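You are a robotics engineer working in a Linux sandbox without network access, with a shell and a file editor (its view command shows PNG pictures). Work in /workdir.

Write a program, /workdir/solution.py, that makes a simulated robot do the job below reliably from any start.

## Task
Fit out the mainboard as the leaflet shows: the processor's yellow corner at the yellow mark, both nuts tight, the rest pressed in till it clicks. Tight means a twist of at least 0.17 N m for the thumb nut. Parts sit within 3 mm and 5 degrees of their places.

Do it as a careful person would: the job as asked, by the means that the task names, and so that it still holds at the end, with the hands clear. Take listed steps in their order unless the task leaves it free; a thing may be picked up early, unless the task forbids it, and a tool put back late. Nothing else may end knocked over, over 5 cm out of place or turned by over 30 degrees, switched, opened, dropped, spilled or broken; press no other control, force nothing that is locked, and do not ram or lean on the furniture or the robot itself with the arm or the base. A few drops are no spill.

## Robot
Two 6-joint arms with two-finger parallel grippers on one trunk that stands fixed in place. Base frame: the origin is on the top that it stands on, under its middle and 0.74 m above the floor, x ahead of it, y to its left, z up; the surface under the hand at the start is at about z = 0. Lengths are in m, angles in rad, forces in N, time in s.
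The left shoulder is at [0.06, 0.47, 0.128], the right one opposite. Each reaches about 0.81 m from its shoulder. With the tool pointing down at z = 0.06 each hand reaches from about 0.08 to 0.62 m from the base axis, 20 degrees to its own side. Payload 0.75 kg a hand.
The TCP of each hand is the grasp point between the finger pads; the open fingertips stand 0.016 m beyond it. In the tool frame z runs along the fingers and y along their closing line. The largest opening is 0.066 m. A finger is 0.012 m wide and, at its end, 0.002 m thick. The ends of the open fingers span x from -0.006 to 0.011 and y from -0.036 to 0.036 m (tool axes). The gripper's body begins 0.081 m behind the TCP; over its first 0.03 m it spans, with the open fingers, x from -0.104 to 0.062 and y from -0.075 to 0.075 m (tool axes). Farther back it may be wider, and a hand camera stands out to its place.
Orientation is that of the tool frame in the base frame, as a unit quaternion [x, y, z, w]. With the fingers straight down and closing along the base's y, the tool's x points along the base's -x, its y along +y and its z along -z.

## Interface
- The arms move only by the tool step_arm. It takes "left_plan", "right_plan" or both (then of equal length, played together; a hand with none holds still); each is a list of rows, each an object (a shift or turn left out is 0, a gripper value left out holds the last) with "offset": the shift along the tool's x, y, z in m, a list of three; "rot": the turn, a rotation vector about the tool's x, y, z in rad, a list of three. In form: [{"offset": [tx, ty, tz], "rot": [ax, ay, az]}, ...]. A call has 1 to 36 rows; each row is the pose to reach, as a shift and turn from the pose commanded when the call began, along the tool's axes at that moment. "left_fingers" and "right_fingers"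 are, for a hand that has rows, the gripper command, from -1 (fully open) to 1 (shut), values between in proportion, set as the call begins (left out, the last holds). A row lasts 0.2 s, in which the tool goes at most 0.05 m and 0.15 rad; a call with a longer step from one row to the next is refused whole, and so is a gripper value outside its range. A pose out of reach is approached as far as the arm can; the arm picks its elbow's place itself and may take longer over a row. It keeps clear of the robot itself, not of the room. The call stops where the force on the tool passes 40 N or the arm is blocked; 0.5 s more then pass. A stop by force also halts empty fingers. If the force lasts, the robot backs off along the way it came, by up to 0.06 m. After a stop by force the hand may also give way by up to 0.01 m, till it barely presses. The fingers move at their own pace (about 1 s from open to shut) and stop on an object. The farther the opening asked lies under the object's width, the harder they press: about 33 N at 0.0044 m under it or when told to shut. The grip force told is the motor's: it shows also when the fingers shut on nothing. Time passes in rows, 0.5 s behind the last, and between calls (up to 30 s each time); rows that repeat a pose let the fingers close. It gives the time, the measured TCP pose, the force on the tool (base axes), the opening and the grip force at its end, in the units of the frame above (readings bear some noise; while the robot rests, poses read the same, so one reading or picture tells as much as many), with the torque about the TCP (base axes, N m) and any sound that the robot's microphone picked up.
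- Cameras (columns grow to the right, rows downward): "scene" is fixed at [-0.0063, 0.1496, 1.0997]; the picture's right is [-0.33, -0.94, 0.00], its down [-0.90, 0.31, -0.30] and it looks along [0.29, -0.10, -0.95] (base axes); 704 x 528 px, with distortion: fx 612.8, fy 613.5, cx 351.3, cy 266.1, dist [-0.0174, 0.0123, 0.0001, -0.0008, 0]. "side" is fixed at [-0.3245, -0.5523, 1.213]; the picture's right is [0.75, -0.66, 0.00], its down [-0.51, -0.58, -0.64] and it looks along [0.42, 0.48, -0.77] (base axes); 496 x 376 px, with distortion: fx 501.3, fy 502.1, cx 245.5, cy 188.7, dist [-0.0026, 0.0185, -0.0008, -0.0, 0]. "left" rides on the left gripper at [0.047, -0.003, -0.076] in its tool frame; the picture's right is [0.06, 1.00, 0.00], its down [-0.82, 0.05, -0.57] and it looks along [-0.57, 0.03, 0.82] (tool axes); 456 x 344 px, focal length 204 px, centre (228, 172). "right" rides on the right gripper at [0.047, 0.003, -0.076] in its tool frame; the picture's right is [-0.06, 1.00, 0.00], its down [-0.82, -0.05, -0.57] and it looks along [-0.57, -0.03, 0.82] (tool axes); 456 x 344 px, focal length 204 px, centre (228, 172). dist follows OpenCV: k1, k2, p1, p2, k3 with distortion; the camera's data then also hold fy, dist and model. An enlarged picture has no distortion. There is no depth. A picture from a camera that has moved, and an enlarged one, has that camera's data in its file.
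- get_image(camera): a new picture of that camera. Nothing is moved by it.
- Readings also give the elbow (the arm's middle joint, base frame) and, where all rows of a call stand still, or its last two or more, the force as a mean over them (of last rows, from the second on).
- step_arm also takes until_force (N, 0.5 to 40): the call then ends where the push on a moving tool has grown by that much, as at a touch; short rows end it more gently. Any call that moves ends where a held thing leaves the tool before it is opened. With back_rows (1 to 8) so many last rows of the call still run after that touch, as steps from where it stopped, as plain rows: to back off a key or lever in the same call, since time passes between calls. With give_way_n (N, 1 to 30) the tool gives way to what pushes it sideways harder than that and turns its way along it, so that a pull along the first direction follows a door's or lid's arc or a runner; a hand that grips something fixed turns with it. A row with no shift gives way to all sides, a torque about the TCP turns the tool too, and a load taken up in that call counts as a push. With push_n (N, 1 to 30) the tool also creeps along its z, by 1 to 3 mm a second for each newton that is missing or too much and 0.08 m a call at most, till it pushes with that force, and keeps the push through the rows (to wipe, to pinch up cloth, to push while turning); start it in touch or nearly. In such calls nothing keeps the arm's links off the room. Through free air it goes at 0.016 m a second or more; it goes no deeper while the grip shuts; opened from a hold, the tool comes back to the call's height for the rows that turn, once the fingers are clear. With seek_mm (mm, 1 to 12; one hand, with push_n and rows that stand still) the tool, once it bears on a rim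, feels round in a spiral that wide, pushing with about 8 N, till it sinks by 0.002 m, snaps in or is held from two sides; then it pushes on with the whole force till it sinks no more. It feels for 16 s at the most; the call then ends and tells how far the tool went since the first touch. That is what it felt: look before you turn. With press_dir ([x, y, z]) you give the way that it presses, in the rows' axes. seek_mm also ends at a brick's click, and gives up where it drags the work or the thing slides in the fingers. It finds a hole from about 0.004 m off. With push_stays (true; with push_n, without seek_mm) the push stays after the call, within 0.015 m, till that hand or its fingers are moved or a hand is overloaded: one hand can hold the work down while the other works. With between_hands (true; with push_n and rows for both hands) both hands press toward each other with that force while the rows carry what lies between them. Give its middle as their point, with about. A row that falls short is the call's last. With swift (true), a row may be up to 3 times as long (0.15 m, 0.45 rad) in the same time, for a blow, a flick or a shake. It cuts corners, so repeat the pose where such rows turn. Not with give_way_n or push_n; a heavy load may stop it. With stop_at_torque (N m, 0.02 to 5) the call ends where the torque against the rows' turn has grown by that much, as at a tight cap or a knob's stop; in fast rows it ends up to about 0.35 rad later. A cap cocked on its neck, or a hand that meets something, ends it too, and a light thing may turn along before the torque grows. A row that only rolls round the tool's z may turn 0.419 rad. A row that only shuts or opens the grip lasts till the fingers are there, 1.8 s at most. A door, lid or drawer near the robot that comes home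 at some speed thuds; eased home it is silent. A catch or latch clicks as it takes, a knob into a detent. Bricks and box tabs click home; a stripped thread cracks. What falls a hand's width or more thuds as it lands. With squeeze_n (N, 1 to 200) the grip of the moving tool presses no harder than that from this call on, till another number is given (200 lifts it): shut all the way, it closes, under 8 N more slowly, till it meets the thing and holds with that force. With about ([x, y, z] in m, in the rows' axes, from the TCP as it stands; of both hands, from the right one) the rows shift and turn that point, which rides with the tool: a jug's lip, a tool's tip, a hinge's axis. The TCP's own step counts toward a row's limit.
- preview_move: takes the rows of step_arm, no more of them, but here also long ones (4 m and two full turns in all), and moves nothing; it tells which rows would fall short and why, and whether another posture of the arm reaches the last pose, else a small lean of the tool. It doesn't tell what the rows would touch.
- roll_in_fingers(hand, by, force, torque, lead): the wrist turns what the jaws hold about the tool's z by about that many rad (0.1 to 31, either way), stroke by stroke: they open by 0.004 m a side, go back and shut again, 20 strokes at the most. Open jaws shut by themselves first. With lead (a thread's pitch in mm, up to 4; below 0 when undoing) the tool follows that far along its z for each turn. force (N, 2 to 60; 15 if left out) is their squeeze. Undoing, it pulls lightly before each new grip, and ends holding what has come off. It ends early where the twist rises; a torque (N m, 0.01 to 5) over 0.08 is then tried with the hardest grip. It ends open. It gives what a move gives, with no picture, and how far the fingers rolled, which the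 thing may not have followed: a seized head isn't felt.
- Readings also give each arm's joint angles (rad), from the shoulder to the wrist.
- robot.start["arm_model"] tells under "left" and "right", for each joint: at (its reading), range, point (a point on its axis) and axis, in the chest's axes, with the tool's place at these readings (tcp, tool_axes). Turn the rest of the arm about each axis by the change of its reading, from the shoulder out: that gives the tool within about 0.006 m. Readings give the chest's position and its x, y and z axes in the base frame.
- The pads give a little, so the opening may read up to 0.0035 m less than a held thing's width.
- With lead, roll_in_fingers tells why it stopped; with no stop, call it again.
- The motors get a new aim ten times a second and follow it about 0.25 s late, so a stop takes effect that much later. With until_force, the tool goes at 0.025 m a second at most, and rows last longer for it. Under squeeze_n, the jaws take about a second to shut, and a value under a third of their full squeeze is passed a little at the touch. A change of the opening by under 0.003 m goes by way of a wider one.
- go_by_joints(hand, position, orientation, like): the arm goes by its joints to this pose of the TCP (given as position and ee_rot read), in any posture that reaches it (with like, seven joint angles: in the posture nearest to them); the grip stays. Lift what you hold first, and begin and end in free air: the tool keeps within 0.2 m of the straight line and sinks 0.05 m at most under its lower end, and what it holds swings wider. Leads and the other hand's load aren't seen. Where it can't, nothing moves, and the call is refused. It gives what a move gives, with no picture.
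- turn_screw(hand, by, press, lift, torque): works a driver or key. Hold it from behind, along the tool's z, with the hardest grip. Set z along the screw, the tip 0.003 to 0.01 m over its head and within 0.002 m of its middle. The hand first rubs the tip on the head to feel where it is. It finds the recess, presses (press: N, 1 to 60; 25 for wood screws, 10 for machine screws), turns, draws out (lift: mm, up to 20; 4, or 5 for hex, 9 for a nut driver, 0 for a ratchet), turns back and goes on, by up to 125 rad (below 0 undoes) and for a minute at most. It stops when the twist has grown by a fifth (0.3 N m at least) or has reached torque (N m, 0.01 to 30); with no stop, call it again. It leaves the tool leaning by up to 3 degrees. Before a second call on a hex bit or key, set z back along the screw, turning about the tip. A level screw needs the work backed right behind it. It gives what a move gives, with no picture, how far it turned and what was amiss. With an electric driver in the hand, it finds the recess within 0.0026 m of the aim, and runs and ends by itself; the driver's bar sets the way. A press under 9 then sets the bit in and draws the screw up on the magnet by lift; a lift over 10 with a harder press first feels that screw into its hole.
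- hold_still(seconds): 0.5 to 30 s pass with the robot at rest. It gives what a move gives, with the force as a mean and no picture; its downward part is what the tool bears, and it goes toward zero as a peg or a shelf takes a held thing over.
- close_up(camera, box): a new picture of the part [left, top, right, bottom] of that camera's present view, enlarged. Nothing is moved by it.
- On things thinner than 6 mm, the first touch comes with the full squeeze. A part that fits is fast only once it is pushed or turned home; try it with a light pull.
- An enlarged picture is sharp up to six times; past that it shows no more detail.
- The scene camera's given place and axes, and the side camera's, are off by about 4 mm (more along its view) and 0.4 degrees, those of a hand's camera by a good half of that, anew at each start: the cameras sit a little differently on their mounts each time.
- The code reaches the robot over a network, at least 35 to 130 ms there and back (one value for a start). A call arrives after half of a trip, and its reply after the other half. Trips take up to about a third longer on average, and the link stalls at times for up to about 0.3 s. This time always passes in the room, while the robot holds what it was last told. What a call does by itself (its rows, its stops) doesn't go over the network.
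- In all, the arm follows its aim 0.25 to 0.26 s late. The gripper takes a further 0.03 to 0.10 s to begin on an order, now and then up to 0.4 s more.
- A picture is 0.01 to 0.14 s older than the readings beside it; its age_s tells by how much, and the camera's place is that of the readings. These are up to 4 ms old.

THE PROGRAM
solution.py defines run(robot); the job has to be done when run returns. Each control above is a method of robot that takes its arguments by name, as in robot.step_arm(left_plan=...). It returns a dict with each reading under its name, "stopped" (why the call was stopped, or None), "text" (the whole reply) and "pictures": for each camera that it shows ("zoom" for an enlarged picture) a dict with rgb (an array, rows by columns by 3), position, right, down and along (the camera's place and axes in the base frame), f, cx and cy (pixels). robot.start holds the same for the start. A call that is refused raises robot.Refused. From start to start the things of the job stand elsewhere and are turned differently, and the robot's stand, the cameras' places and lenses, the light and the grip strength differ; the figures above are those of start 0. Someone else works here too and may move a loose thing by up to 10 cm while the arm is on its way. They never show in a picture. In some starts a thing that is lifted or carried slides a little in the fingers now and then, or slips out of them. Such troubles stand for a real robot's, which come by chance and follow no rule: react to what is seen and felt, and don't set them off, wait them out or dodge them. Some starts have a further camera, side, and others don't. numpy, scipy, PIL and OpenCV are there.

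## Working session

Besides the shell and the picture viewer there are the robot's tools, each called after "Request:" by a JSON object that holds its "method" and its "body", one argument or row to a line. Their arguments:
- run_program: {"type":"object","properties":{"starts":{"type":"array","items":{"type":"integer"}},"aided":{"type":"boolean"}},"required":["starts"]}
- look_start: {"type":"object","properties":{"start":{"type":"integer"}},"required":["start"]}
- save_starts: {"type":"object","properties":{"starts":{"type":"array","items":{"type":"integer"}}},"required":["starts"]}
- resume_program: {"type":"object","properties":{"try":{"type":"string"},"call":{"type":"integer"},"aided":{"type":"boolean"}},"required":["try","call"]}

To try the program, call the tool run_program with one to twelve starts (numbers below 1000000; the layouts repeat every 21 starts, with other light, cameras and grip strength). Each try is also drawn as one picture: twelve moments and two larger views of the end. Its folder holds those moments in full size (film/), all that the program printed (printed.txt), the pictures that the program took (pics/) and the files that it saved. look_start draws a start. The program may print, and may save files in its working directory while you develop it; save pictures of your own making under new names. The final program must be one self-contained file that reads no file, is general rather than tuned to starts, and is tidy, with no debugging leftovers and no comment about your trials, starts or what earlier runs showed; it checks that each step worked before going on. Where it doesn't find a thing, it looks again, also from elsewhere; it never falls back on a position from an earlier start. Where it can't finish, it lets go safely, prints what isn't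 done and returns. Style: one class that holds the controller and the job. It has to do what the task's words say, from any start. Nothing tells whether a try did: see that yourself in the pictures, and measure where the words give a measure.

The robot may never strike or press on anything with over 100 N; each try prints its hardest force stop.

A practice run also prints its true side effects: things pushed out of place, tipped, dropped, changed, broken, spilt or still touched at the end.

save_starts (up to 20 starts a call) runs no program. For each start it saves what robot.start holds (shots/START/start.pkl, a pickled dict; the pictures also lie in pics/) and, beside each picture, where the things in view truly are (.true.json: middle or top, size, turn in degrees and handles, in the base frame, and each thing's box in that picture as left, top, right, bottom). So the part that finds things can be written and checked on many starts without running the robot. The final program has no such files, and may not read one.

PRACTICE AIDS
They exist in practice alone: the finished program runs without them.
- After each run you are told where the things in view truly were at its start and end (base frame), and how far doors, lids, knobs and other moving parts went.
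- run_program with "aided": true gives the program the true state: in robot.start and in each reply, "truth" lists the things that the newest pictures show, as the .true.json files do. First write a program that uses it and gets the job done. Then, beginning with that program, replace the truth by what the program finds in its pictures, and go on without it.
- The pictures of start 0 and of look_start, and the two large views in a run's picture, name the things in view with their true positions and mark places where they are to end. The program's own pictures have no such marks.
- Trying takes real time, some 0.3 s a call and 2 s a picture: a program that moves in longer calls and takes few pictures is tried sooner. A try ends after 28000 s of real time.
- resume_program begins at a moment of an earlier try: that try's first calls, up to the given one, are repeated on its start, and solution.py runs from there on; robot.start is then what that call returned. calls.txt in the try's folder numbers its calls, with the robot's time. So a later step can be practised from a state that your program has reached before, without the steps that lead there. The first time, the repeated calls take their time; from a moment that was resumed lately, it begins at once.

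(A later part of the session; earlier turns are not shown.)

View /tmp/g0.png

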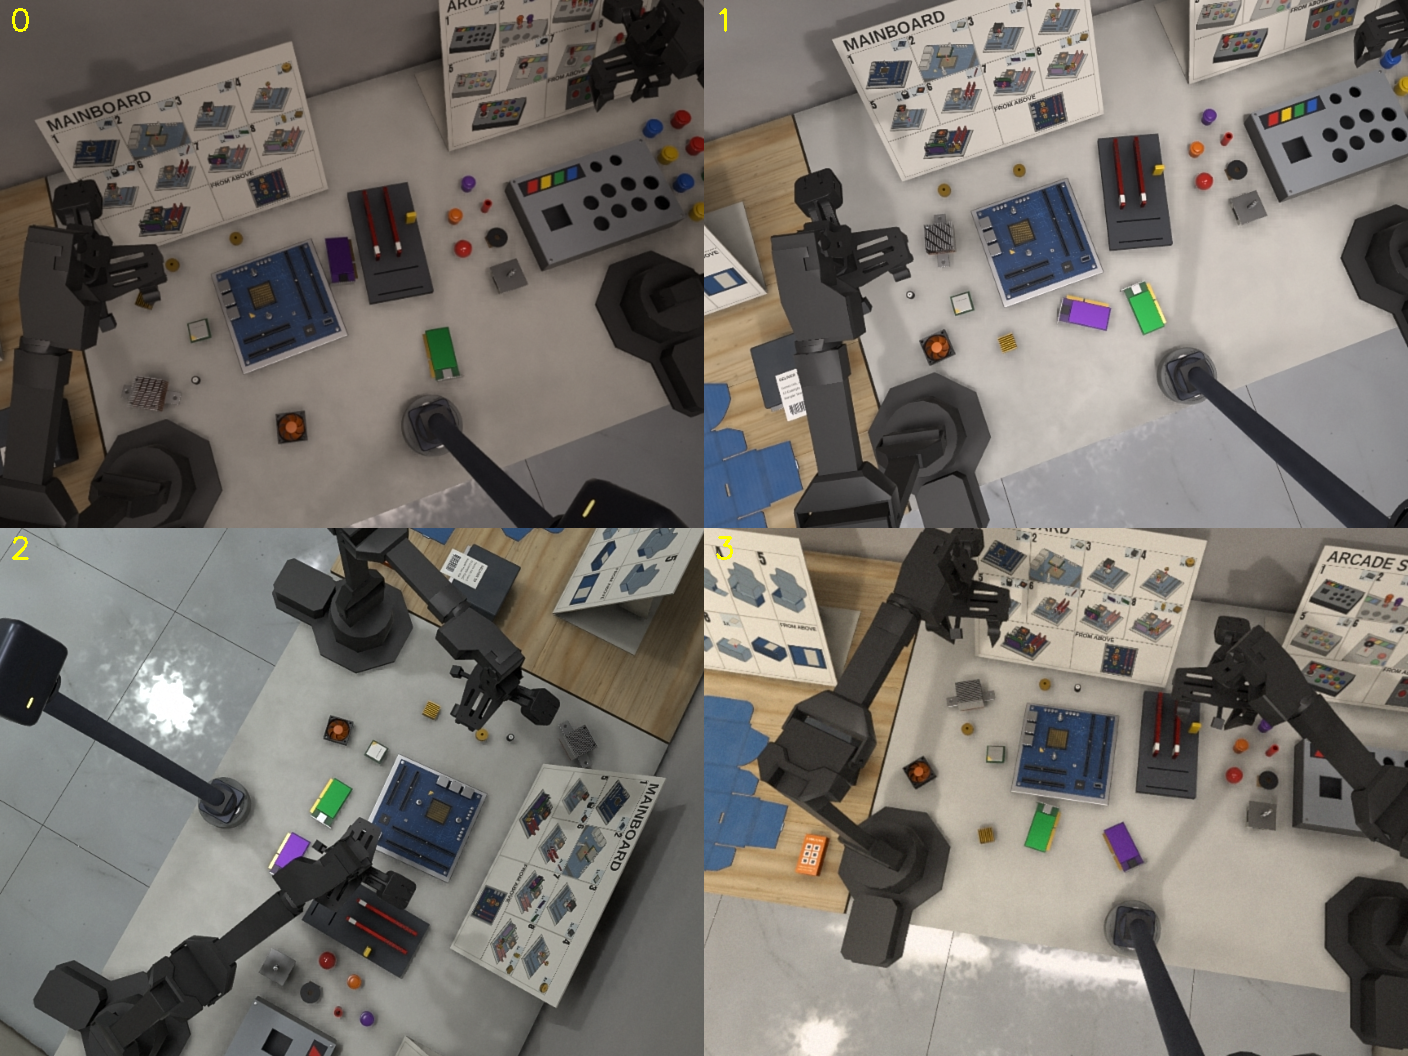

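View /tmp/g1.png

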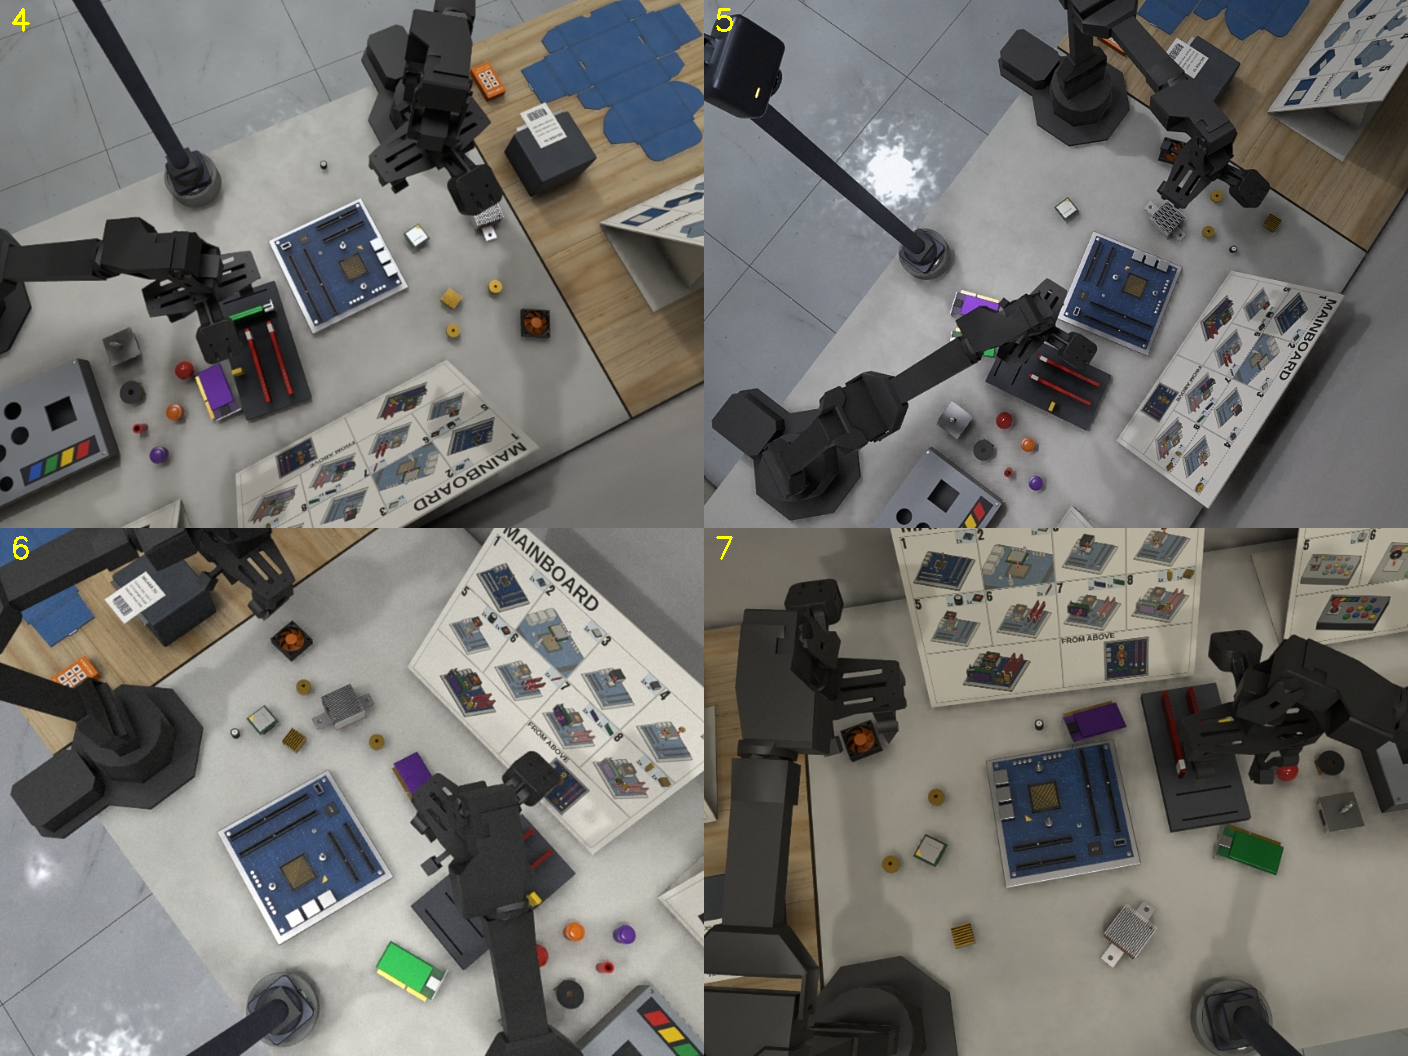

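View /tmp/g2.png

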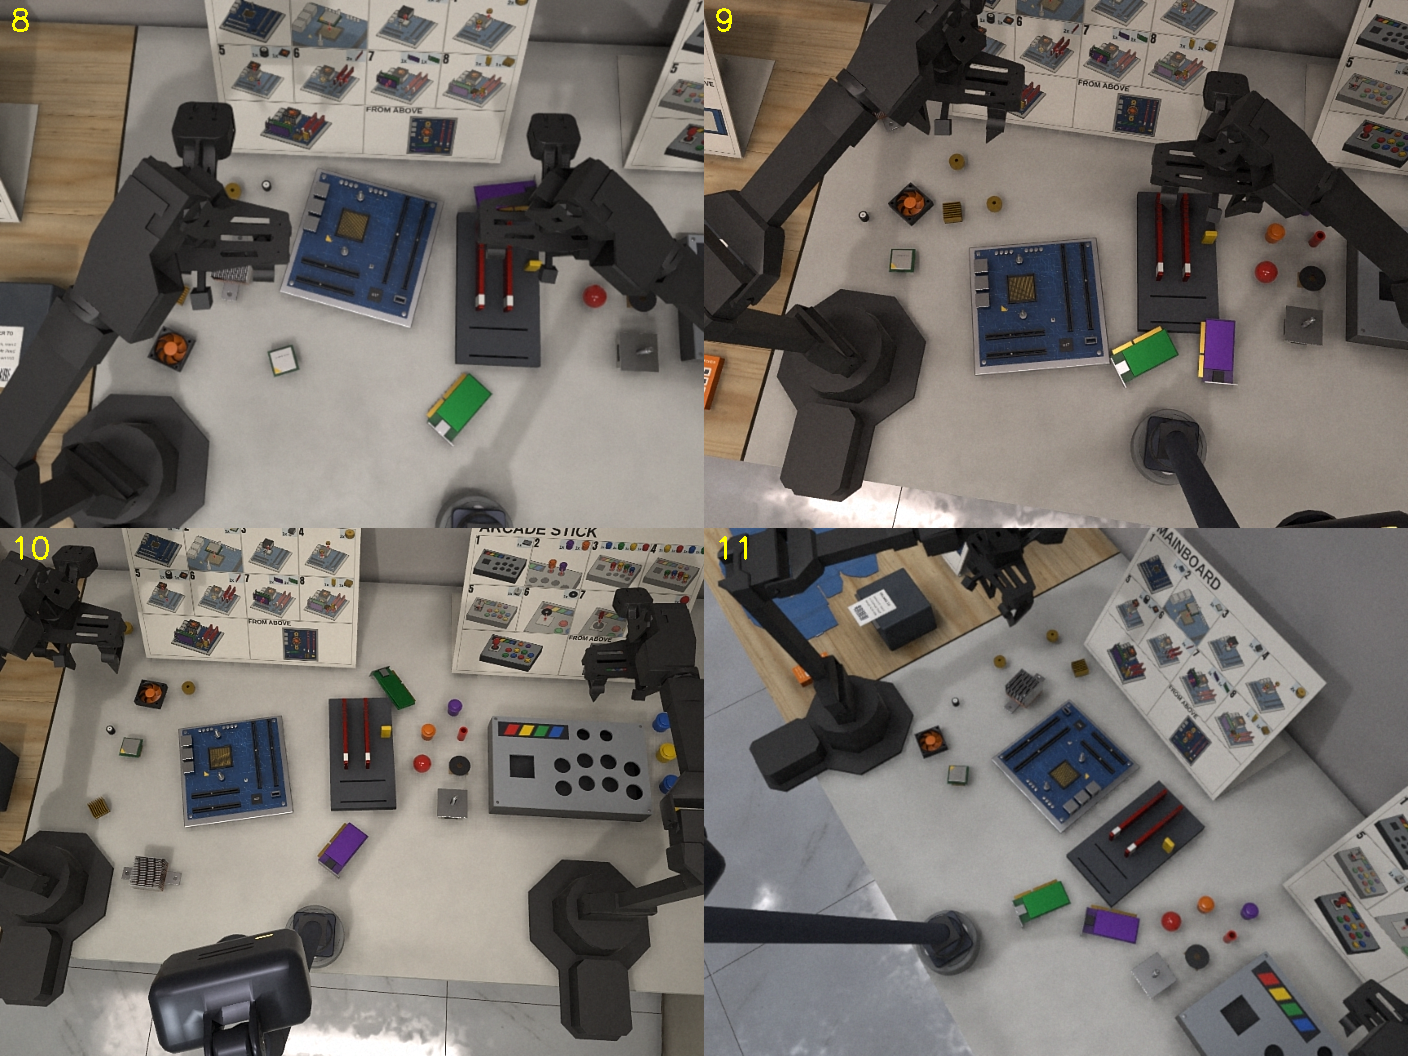

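View /tmp/g3.png

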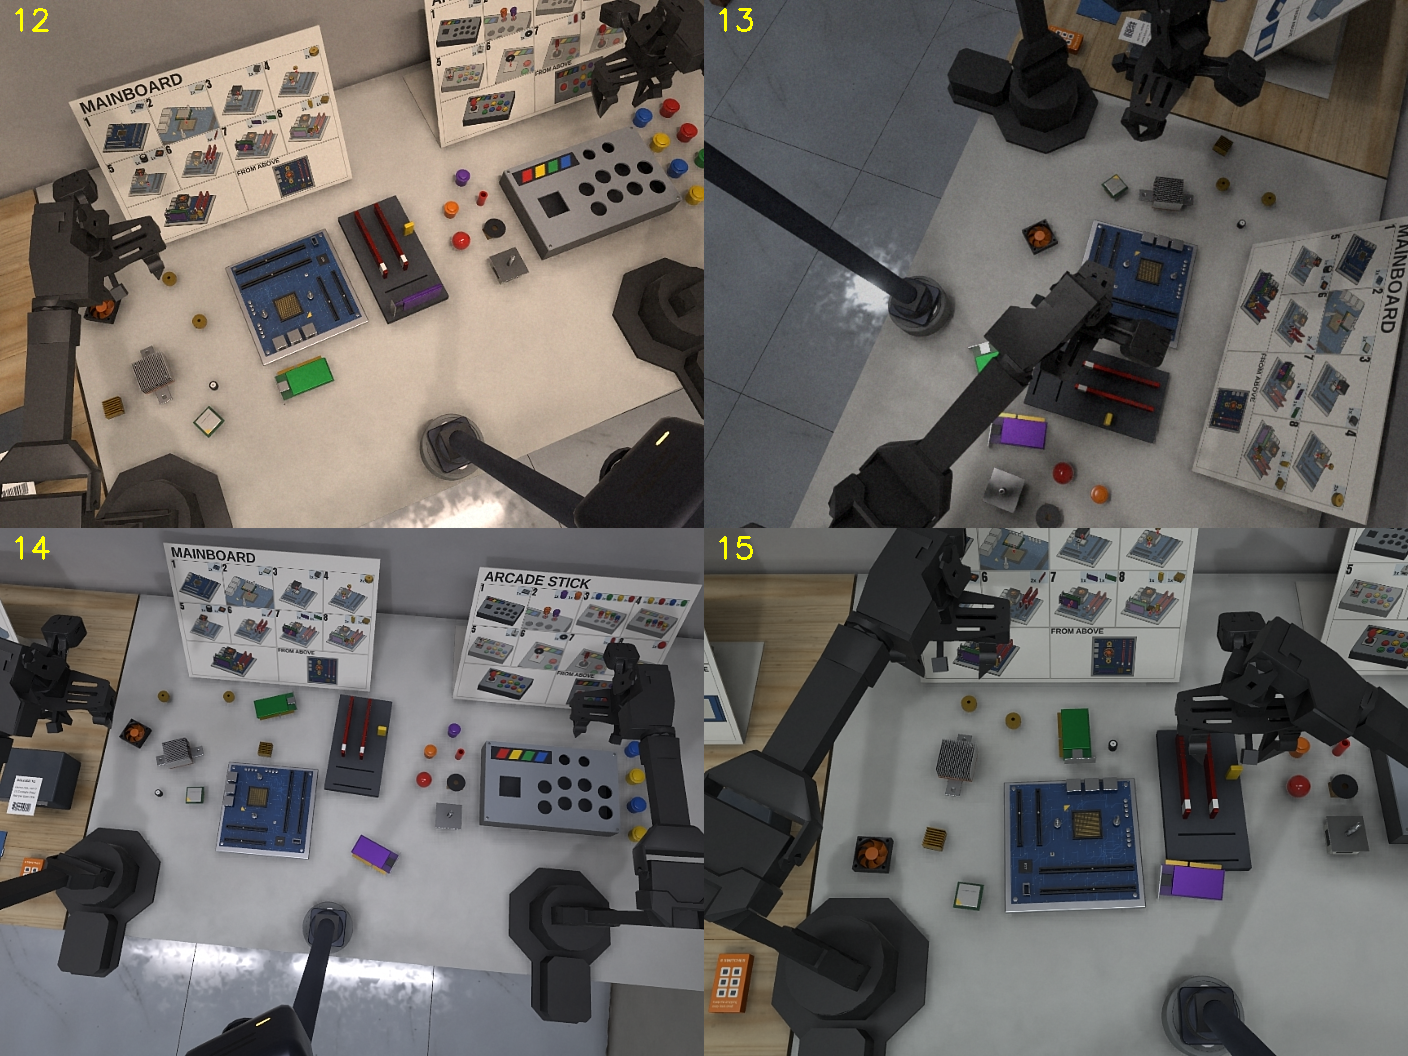

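View /tmp/g4.png

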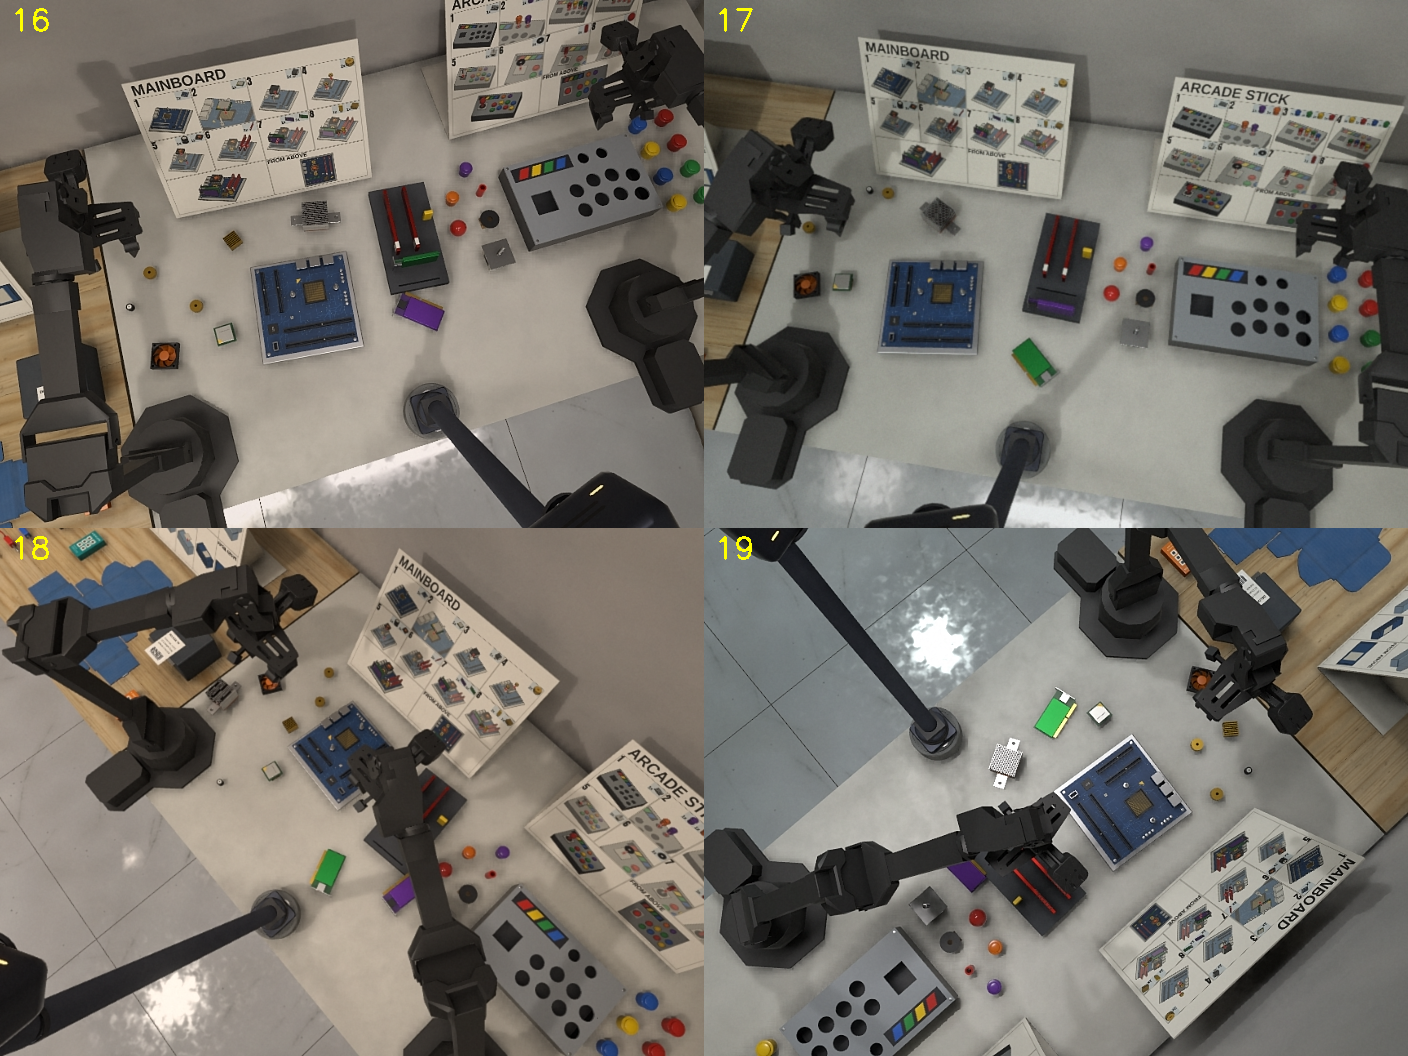

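```bash
cd /workdir; cat > solution.py <<'E'
import numpy as np, pickle, time
from scipy.spatial.transform import Rotation as R
def proj(p,X):
    d=np.array(X)-p['position']; z=d@p['along']
    return np.array([p['cx']+p['f']*(d@p['right'])/z,p['cy']+p['f']*(d@p['down'])/z])
def run(robot):
    s=robot.start
    print(s['arm_model'])
    sc=s['pictures']['scene']
    for t in s['truth']:
        if t['name'] in ('leaflet','arcade stick case','shaft sleeve'): continue
        u=proj(sc,t['centre']); w=36 if t['size'][1]<0.1 and t['size'][0]<0.09 else 48
        if 'rig' in t['name']: w=90
        r=robot.close_up(camera='scene',box=[u[0]-w,u[1]-w*.75,u[0]+w,u[1]+w*.75])
        print(t['name'],r['text'],r['pictures']['zoom']['rgb'].shape,r['pictures']['zoom']['f'])
    for box in ([140,30,260,120],[200,20,320,110],[270,0,390,90],[160,70,280,160],[240,60,360,150],[290,60,410,150],[190,95,310,185]):
        robot.close_up(camera='scene',box=box)
    r=robot.step_arm(left_plan=[{'offset':[0,0,0.01]}])
    print(r['text'], r.keys(), r['pictures'].keys())
    print([m for m in dir(robot) if not m.startswith('_')])
E
```

```text
(no output)
```

Request:
{"method": "run_program", "body": {
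  "starts": [1],
  "aided": true
}}

```text
start 1: the program ran to its end; ended at 2 s after 21 calls; force stops 0; side effects: none; picture: runs/003_start1/film.png
truly, at the start (base frame, m): mainboard test rig middle [0.33, 0.17, 0.026], turned -90.0 degrees; processor middle [0.263, 0.34, 0.017], turned -93.0 degrees; processor cooler middle [0.394, 0.34, 0.021], turned -103.0 degrees; thumb nut middle [0.474, 0.154, 0.008], turned 32.0 degrees; thumb nut middle [0.485, 0.304, 0.008], turned 173.0 degrees; cooler fan middle [0.203, 0.409, 0.008], turned -85.0 degrees; memory module middle [0.396, -0.02, 0.028], turned -105.0 degrees; memory module middle [0.385, -0.059, 0.028], turned -105.0 degrees; network card middle [0.142, 0.024, 0.006], turned -178.0 degrees; sound card middle [0.168, 0.132, 0.006], turned -122.0 degrees; chip heat sink middle [0.166, 0.285, 0.008], turned -179.0 degrees; boot stick middle [0.376, -0.094, 0.029], turned -105.0 degrees; beeper middle [0.313, 0.427, 0.007], turned -63.0 degrees; arcade stick case middle [0.33, -0.44, 0.026], turned -90.0 degrees; leaflet middle [0.629, -0.44, 0.133], turned -90.0 degrees; shaft sleeve middle [0.395, -0.25, 0.016], turned -90.0 degrees
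truly, at the end (base frame, m): mainboard test rig middle [0.33, 0.17, 0.026], turned -90.0 degrees; processor middle [0.263, 0.34, 0.017], turned -93.0 degrees; processor cooler middle [0.394, 0.34, 0.021], turned -103.0 degrees; thumb nut middle [0.474, 0.154, 0.008], turned 32.0 degrees; thumb nut middle [0.485, 0.304, 0.008], turned 173.0 degrees; cooler fan middle [0.203, 0.409, 0.008], turned -85.0 degrees; memory module middle [0.396, -0.02, 0.028], turned -105.0 degrees; memory module middle [0.385, -0.059, 0.028], turned -105.0 degrees; network card middle [0.142, 0.024, 0.006], turned -178.0 degrees; sound card middle [0.168, 0.132, 0.006], turned -122.0 degrees; chip heat sink middle [0.166, 0.285, 0.008], turned -179.0 degrees; boot stick middle [0.376, -0.094, 0.029], turned -105.0 degrees; beeper middle [0.313, 0.427, 0.007], turned -63.0 degrees; arcade stick case middle [0.33, -0.44, 0.026], turned -90.0 degrees; leaflet middle [0.629, -0.44, 0.133], turned -90.0 degrees; shaft sleeve middle [0.395, -0.25, 0.016], turned -90.0 degrees
009, -0.0986], [-0.0011, 1.0, -0.0019], [-0.0208, -0.0019, -0.9998]], 'slides': [False, False, False, False, False, False, False], 'tcp': [0.3946, -0.4701, 0.074], 'tool_axes': [[-0.9998, -0.0051, 0.02], [-0.0052, 1.0, -0.0018], [-0.02, -0.0019, -0.9998]]}}
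mainboard test rig 3.89 times; it has an f, cx and cy of its own (525, 704, 3) 2254.8
processor 9.73 times; it has an f, cx and cy of its own (525, 704, 3) 5643.8
processor cooler 7.29 times; it has an f, cx and cy of its own (525, 704, 3) 4228.0
thumb nut 9.71 times; it has an f, cx and cy of its own (525, 704, 3) 5635.2
thumb nut 9.70 times; it has an f, cx and cy of its own (525, 704, 3) 5626.7
cooler fan 9.71 times; it has an f, cx and cy of its own (525, 704, 3) 5635.2
memory module 7.27 times; it has an f, cx and cy of its own (525, 704, 3) 4218.4
memory module 7.27 times; it has an f, cx and cy of its own (525, 704, 3) 4218.4
network card 7.28 times; it has an f, cx and cy of its own (525, 704, 3) 4223.2
sound card 7.29 times; it has an f, cx and cy of its own (525, 704, 3) 4228.0
chip heat sink 9.71 times; it has an f, cx and cy of its own (525, 704, 3) 5635.2
boot stick 9.70 times; it has an f, cx and cy of its own (525, 704, 3) 5626.7
beeper 9.71 times; it has an f, cx and cy of its own (525, 704, 3) 5635.2
time: 2.4
left_position: [0.2856, 0.4112, 0.3105]
left_ee_rot: [0.0, 1.0, 0.001, -0.007]
left_force: [3.6, -0.7, 4.0]
left_torque: [0.04, 0.05, -0.07]
left_opening: 0.0661
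left_grip_force: 0.1
left_joint angles: [0.253, -0.37, 0.0, 1.667, 0.002, 1.859, 0.253]
left_elbow: [0.009, 0.483, 0.4289]
right_position: [0.3945, -0.4701, 0.2022]
right_ee_rot: [-0.003, 1.0, -0.001, -0.011]
right_force: [0.5, -0.7, 0.2]
right_torque: [-0.04, -0.03, 0.05]
right_opening: 0.0661
right_grip_force: 0.1
right_joint angles: [0.002, -0.065, 0.0, 1.733, -0.002, 1.492, -0.005]
right_elbow: [0.1, -0.47, 0.431]
left joints allow a turn about the tool's z of: [3.316, -2.793]
chest position: [-0.0, -0.0001, 0.1281]
chest axes: [[1.0, 0.0, 0.0], [0.0, 1.0, 0.0], [0.0, 0.0, 1.0]] dict_keys(['stopped', 'text', 'time', 'left_position', 'left_ee_rot', 'left_force', 'left_torque', 'left_opening', 'left_grip_force', 'left_joint angles', 'left_elbow', 'right_position', 'right_ee_rot', 'right_force', 'right_torque', 'right_opening', 'right_grip_force', 'right_joint angles', 'right_elbow', "left joints allow a turn about the tool's z of", 'chest position', 'chest axes', 'truth', 'pictures']) dict_keys([])
['Refused', 'start']
```

```bash
cd /workdir; mkdir -p tools; cat > tools/mont.py <<'E'
import sys, cv2, numpy as np
# usage: mont.py out cols width files...
out=sys.argv[1]; cols=int(sys.argv[2]); w=int(sys.argv[3]); fs=sys.argv[4:]
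ims=[]
for f in fs:
    im=cv2.imread(f); h=int(w*3/4)
    s=min(w/im.shape[1],h/im.shape[0])
    im=cv2.resize(im,None,fx=s,fy=s,interpolation=cv2.INTER_AREA if s<1 else cv2.INTER_CUBIC)
    c=np.zeros((h,w,3),np.uint8); c[:im.shape[0],:im.shape[1]]=im[:h,:w]
    cv2.putText(c,f.split('/')[-1][:-4],(4,14),0,0.45,(0,255,255),1); ims.append(c)
while len(ims)%cols: ims.append(np.zeros_like(ims[0]))
cv2.imwrite(out,np.vstack([np.hstack(ims[i:i+cols]) for i in range(0,len(ims),cols)]))
E
P=runs/003_start1/pics; python3 tools/mont.py /tmp/a.png 3 520 $P/00{2,3,4,6,7,9}_zoom.png $P/01{0,1,3}_zoom.png;  python3 tools/mont.py /tmp/b.png 2 704 $P/01{5,6,7,9}_zoom.png; head -c 2500 runs/003_start1/printed.txt
```

```text
{'left': {'at': [0.2536, -0.36669, 0.0, 1.63223, 0.00192, 1.89246, 0.2529], 'range': [[-3.05433, 3.05433], [-1.81514, 1.22173], [0.0, 0.0], [0.03491, 3.10669], [-3.05433, 3.05433], [-1.8326, 2.19911], [-3.05433, 3.05433]], 'point': [[0.06, 0.47, -0.048], [0.06, 0.47, 0.0], [0.06, 0.47, 0.0], [0.0097, 0.483, 0.3014], [0.1943, 0.4352, 0.3615], [0.2867, 0.4112, 0.3916], [0.285, 0.4115, 0.2869]], 'axis': [[0.0, 0.0, -1.0], [0.2509, 0.968, 0.0], [0.0, 0.0, 0.0], [0.2509, 0.968, 0.0], [-0.9233, 0.2393, -0.3005], [0.2515, 0.9679, -0.0018], [0.0164, -0.0024, 0.9999]], 'slides': [False, False, False, False, False, False, False], 'tcp': [0.2835, 0.4117, 0.1919], 'tool_axes': [[-0.9999, 0.0006, 0.0156], [0.0006, 1.0, 0.0024], [-0.0156, 0.0024, -0.9999]]}, 'right': {'at': [0.00087, -0.06423, 0.0, 1.73381, -0.00192, 1.49295, -0.00489], 'range': [[-3.05433, 3.05433], [-1.81514, 1.22173], [0.0, 0.0], [0.03491, 3.10669], [-3.05433, 3.05433], [-1.8326, 2.19911], [-3.05433, 3.05433]], 'point': [[0.06, -0.47, -0.048], [0.06, -0.47, 0.0], [0.06, -0.47, 0.0], [0.1002, -0.47, 0.3032],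 [0.2992, -0.4698, 0.2835], [0.3987, -0.4697, 0.2737], [0.3965, -0.4699, 0.1689]], 'axis': [[0.0, 0.0, 1.0], [-0.0009, 1.0, 0.0], [0.0, 0.0, 0.0], [-0.0009, 1.0, 0.0], [0.9951, 0.0009, -0.0986], [-0.0011, 1.0, -0.0019], [-0.0208, -0.0019, -0.9998]], 'slides': [False, False, False, False, False, False, False], 'tcp': [0.3946, -0.4701, 0.074], 'tool_axes': [[-0.9998, -0.0051, 0.02], [-0.0052, 1.0, -0.0018], [-0.02, -0.0019, -0.9998]]}}
mainboard test rig 3.89 times; it has an f, cx and cy of its own (525, 704, 3) 2254.8
processor 9.73 times; it has an f, cx and cy of its own (525, 704, 3) 5643.8
processor cooler 7.29 times; it has an f, cx and cy of its own (525, 704, 3) 4228.0
thumb nut 9.71 times; it has an f, cx and cy of its own (525, 704, 3) 5635.2
thumb nut 9.70 times; it has an f, cx and cy of its own (525, 704, 3) 5626.7
cooler fan 9.71 times; it has an f, cx and cy of its own (525, 704, 3) 5635.2
memory module 7.27 times; it has an f, cx and cy of its own (525, 704, 3) 4218.4
memory module 7.27 times; it has an f, cx and cy of its own (525, 704, 3) 4218.4
network card 7.28 times; it has an f, cx and cy of its own (525, 704, 3) 4223.2
sound card 7.29 times; it has an f, cx and cy of its own (525, 704, 3) 4228.0
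chip heat sink 9.71 times; it has an f, cx and cy of its own (525, 704, 3) 5635.2
boot stick 9.70 times; it has an f, cx and cy of its own (525, 704, 3) 5626.7
beeper 9.71 times; it ha
```

View /tmp/a.png

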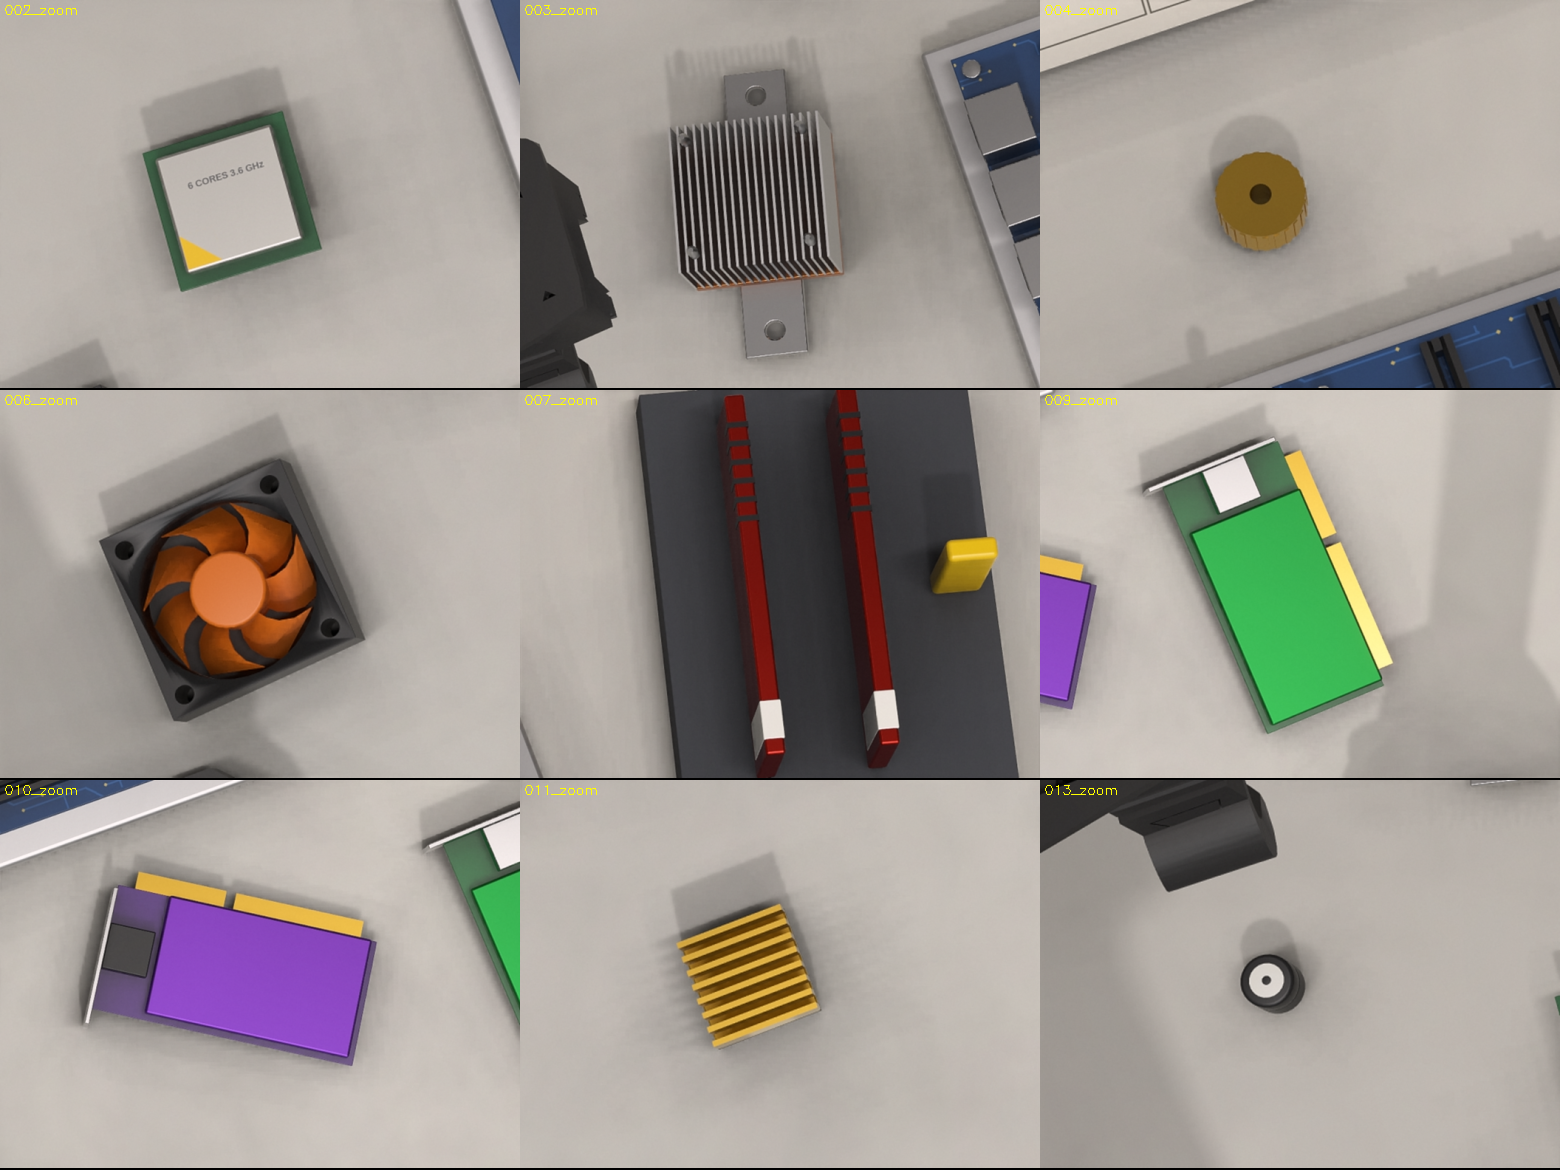

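View /tmp/b.png

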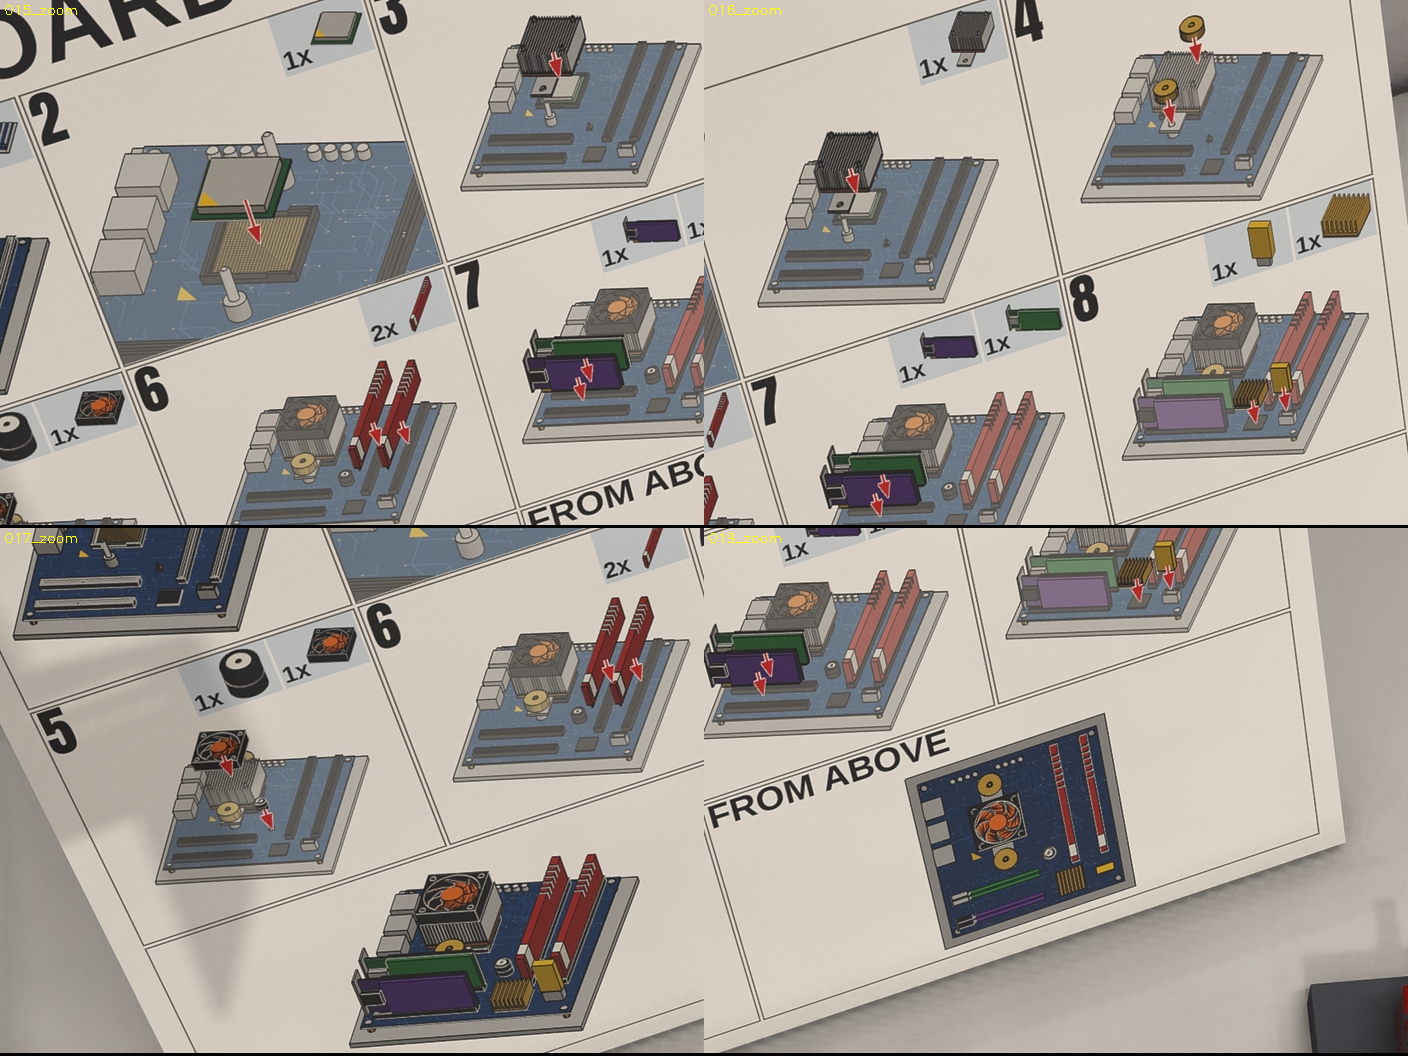

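```bash
cd /workdir
mkdir -p src; cat > src/base0.py <<'E'
import numpy as np, pickle, time
from scipy.spatial.transform import Rotation as Rot
def T_of(p,R):
    T=np.eye(4); T[:3,:3]=R; T[:3,3]=p; return T
def rv(v): return Rot.from_rotvec(v).as_matrix()
DOWN=np.diag([-1.,1,-1])
def down(p,yaw=0,tilt=0):
    return T_of(p,rv([0,0,yaw])@DOWN@rv([0,tilt,0]))
class B:
    def __init__(s,robot):
        s.r=robot; s.last=robot.start; s.log=[]
        s.cmd={h:s.pose(h) for h in('left','right')}
    def pose(s,h): return T_of(s.last[h+'_position'],Rot.from_quat(s.last[h+'_ee_rot']).as_matrix())
    def call(s,name,**k):
        t=time.time(); r=getattr(s.r,name)(**k)
        if 'left_position' in r: s.last=r
        s.log.append((name,k,r,{h:s.cmd[h].copy() for h in s.cmd},time.time()-t)); return r
    def move(s,h,T,step=0.03,astep=0.1,hold=0,**k):
        D=np.linalg.inv(s.cmd[h])@T; w=Rot.from_matrix(D[:3,:3]).as_rotvec()
        n=int(max(1,np.ceil(np.linalg.norm(D[:3,3])/step),np.ceil(np.linalg.norm(w)/astep)))
        if n+hold>36:
            s.move(h,s.cmd[h]@T_of(D[:3,3]/2,rv(w/2)),step,astep); return s.move(h,T,step,astep,hold,**k)
        rows=[{'offset':list(D[:3,3]*i/n),'rot':list(w*i/n)} for i in list(range(1,n+1))+[n]*hold]
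        s.cmd[h]=T.copy()
        r=s.call('step_arm',**{h+'_plan':rows},**k)
        s.show(h); return r
    def show(s,h):
        P=s.pose(h); T=s.cmd[h]; r=s.last
        print(h,'t',r['time'],'cmd',np.round(T[:3,3]*1e3,1),'err mm',np.round((P[:3,3]-T[:3,3])*1e3,1),'deg',np.round(np.degrees(Rot.from_matrix(P[:3,:3]@T[:3,:3].T).as_rotvec()),2),'F',r[h+'_force'],r['stopped'])
    def save(s): pickle.dump(s.log,open('log.pkl','wb'))
E
cat src/base0.py > solution.py; cat >> solution.py <<'E'
def run(robot):
    b=B(robot); h='left'
    b.move(h,down([0.30,0.19,0.15]))
    b.call('get_image',camera=h)
    r=b.call('close_up',camera=h,box=[0,0,456,344]); print(r['text'],r['pictures']['zoom']['rgb'].shape, r.keys())
    r=b.call('close_up',camera=h,box=[114,20,342,192]); print(r['text'],r['pictures']['zoom']['rgb'].shape)
    r=b.call('close_up',camera=h,box=[114,20,342,248]); print(r['text'],r['pictures']['zoom']['rgb'].shape)
    b.move(h,down([0.30,0.19,0.10]))
    b.call('hold_still',seconds=2); b.show(h)
    for ax in range(3):
        for sg in (1,-1):
            for i in range(6):
                T=b.cmd[h].copy(); T[ax,3]+=0.001*sg; b.move(h,T)
    for ax in range(3):
        for sg in (1,-1):
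            for i in range(3):
                T=b.cmd[h].copy(); T[:3,:3]=rv(np.eye(3)[ax]*0.01*sg)@T[:3,:3]; b.move(h,T)
    for yaw in (0,1.57,3.0,-1.57):
        if yaw<0: b.move(h,down([0.33,0.17,0.13],1.0)); b.move(h,down([0.33,0.17,0.13],-0.5))
        b.move(h,down([0.33,0.17,0.11],yaw),hold=1)
        b.call('close_up',camera=h,box=[0,0,456,344])
    b.move(h,down([0.33,0.17,0.15],0),hold=1)
    b.move(h,down([0.33,0.17,0.15],0),hold=5,left_fingers=1)
    b.call('close_up',camera=h,box=[0,0,456,344])
    for f in (0.8,0.5,0,-0.5,-0.8):
        r=b.move(h,b.cmd[h],hold=2,left_fingers=f); print(f,r['left_opening'])
    print([(l[0],round(l[4],2)) for l in b.log])
    b.save()
E
```

```text
(no output)
```

Request:
{"method": "run_program", "body": {
  "starts": [1]
}}

```text
start 1: the program ran to its end; ended at 80 s after 79 calls; force stops 0; side effects: none; picture: runs/004_start1/film.png
truly, at the start (base frame, m): mainboard test rig middle [0.33, 0.17, 0.026], turned -90.0 degrees; processor middle [0.263, 0.34, 0.017], turned -93.0 degrees; processor cooler middle [0.394, 0.34, 0.021], turned -103.0 degrees; thumb nut middle [0.474, 0.154, 0.008], turned 32.0 degrees; thumb nut middle [0.485, 0.304, 0.008], turned 173.0 degrees; cooler fan middle [0.203, 0.409, 0.008], turned -85.0 degrees; memory module middle [0.396, -0.02, 0.028], turned -105.0 degrees; memory module middle [0.385, -0.059, 0.028], turned -105.0 degrees; network card middle [0.142, 0.024, 0.006], turned -178.0 degrees; sound card middle [0.168, 0.132, 0.006], turned -122.0 degrees; chip heat sink middle [0.166, 0.285, 0.008], turned -179.0 degrees; boot stick middle [0.376, -0.094, 0.029], turned -105.0 degrees; beeper middle [0.313, 0.427, 0.007], turned -63.0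 degrees; arcade stick case middle [0.33, -0.44, 0.026], turned -90.0 degrees; leaflet middle [0.629, -0.44, 0.133], turned -90.0 degrees; shaft sleeve middle [0.395, -0.25, 0.016], turned -90.0 degrees
truly, at the end (base frame, m): mainboard test rig middle [0.33, 0.17, 0.026], turned -90.0 degrees; processor middle [0.263, 0.34, 0.017], turned -93.0 degrees; processor cooler middle [0.394, 0.34, 0.021], turned -103.0 degrees; thumb nut middle [0.474, 0.154, 0.008], turned 32.0 degrees; thumb nut middle [0.485, 0.304, 0.008], turned 173.0 degrees; cooler fan middle [0.203, 0.409, 0.008], turned -85.0 degrees; memory module middle [0.396, -0.02, 0.028], turned -105.0 degrees; memory module middle [0.385, -0.059, 0.028], turned -105.0 degrees; network card middle [0.142, 0.024, 0.006], turned -178.0 degrees; sound card middle [0.168, 0.132, 0.006], turned -122.0 degrees; chip heat sink middle [0.166, 0.285, 0.008], turned -179.0 degrees; boot stick middle [0.376, -0.094, 0.029], turned -105.0 degrees; beeper middle [0.313, 0.427, 0.007], turned -63.0 degrees; arcade stick case middle [0.33, -0.44, 0.026], turned -90.0 degrees; processor rest middle [0.263, 0.34, 0.007], turned -93.0 degrees; card holder middle [0.359, -0.042, 0.008], turned -105.0 degrees
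t 66.3 cmd [330. 170. 110.] err mm [3.2 0.2 2.3] deg [ -0.08  -0.25 -44.14] F [0.1, -0.7, 2.0] None
left t 70.3 cmd [330. 170. 150.] err mm [  1.5   3.  -10.5] deg [  1.06   1.65 -44.3 ] F [0.3, 0.5, -3.1] None
left t 72.9 cmd [330. 170. 150.] err mm [ 2.2  1.8 -7.9] deg [  0.47   1.06 -44.3 ] F [3.0, -2.0, -1.1] None
left t 74.3 cmd [330. 170. 150.] err mm [ 1.8  2.1 -7.6] deg [  0.59   1.06 -44.3 ] F [0.2, -0.1, -2.6] None
0.8 0.0061
left t 75.7 cmd [330. 170. 150.] err mm [ 1.3  2.3 -7.2] deg [  0.59   1.29 -44.3 ] F [-0.2, 0.0, -2.2] None
0.5 0.016
left t 77.2 cmd [330. 170. 150.] err mm [ 2.2  1.6 -7. ] deg [  0.47   0.94 -44.3 ] F [2.5, -1.8, -0.6] None
0 0.0331
left t 78.6 cmd [330. 170. 150.] err mm [ 2.1  1.6 -6.8] deg [  0.47   0.94 -44.3 ] F [1.3, -1.7, -2.0] None
-0.5 0.049
left t 79.9 cmd [330. 170. 150.] err mm [ 2.   2.3 -6.9] deg [  0.71   1.06 -44.3 ] F [1.1, -1.1, -2.1] None
-0.8 0.0589
[('step_arm', 2.15), ('get_image', 0.89), ('close_up', 0.75), ('close_up', 0.65), ('close_up', 0.59), ('step_arm', 0.76), ('hold_still', 1.73), ('step_arm', 1.52), ('step_arm', 0.63), ('step_arm', 0.61), ('step_arm', 0.63), ('step_arm', 0.66), ('step_arm', 0.65), ('step_arm', 0.61), ('step_arm', 1.32), ('step_arm', 0.82), ('step_arm', 0.71), ('step_arm', 0.64), ('step_arm', 0.63), ('step_arm', 0.66), ('step_arm', 0.61), ('step_arm', 1.44), ('step_arm', 0.61), ('step_arm', 0.63), ('step_arm', 0.63), ('step_arm', 0.65), ('step_arm', 0.63), ('step_arm', 0.62), ('step_arm', 1.37), ('step_arm', 0.62), ('step_arm', 0.62), ('step_arm', 0.62), ('step_arm', 0.61), ('step_arm', 0.61), ('step_arm', 0.6), ('step_arm', 1.48), ('step_arm', 0.63), ('step_arm', 0.67), ('step_arm', 0.65), ('step_arm', 0.64), ('step_arm', 0.62), ('step_arm', 0.62), ('step_arm', 1.47), ('step_arm', 0.59),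 ('step_arm', 0.65), ('step_arm', 0.65), ('step_arm', 0.64), ('step_arm', 0.65), ('step_arm', 0.66), ('step_arm', 1.52), ('step_arm', 0.64), ('step_arm', 0.66), ('step_arm', 0.64), ('step_arm', 0.65), ('step_arm', 0.64), ('step_arm', 0.66), ('step_arm', 1.55), ('step_arm', 0.65), ('step_arm', 0.69), ('step_arm', 0.68), ('step_arm', 0.66), ('step_arm', 0.98), ('close_up', 0.84), ('step_arm', 3.95), ('close_up', 0.87), ('step_arm', 2.03), ('close_up', 2.11), ('step_arm', 3.37), ('step_arm', 2.91), ('step_arm', 3.11), ('close_up', 1.0), ('step_arm', 2.88), ('step_arm', 2.63), ('close_up', 0.95), ('step_arm', 1.07), ('step_arm', 0.96), ('step_arm', 1.96), ('step_arm', 1.02), ('step_arm', 1.09)]
```

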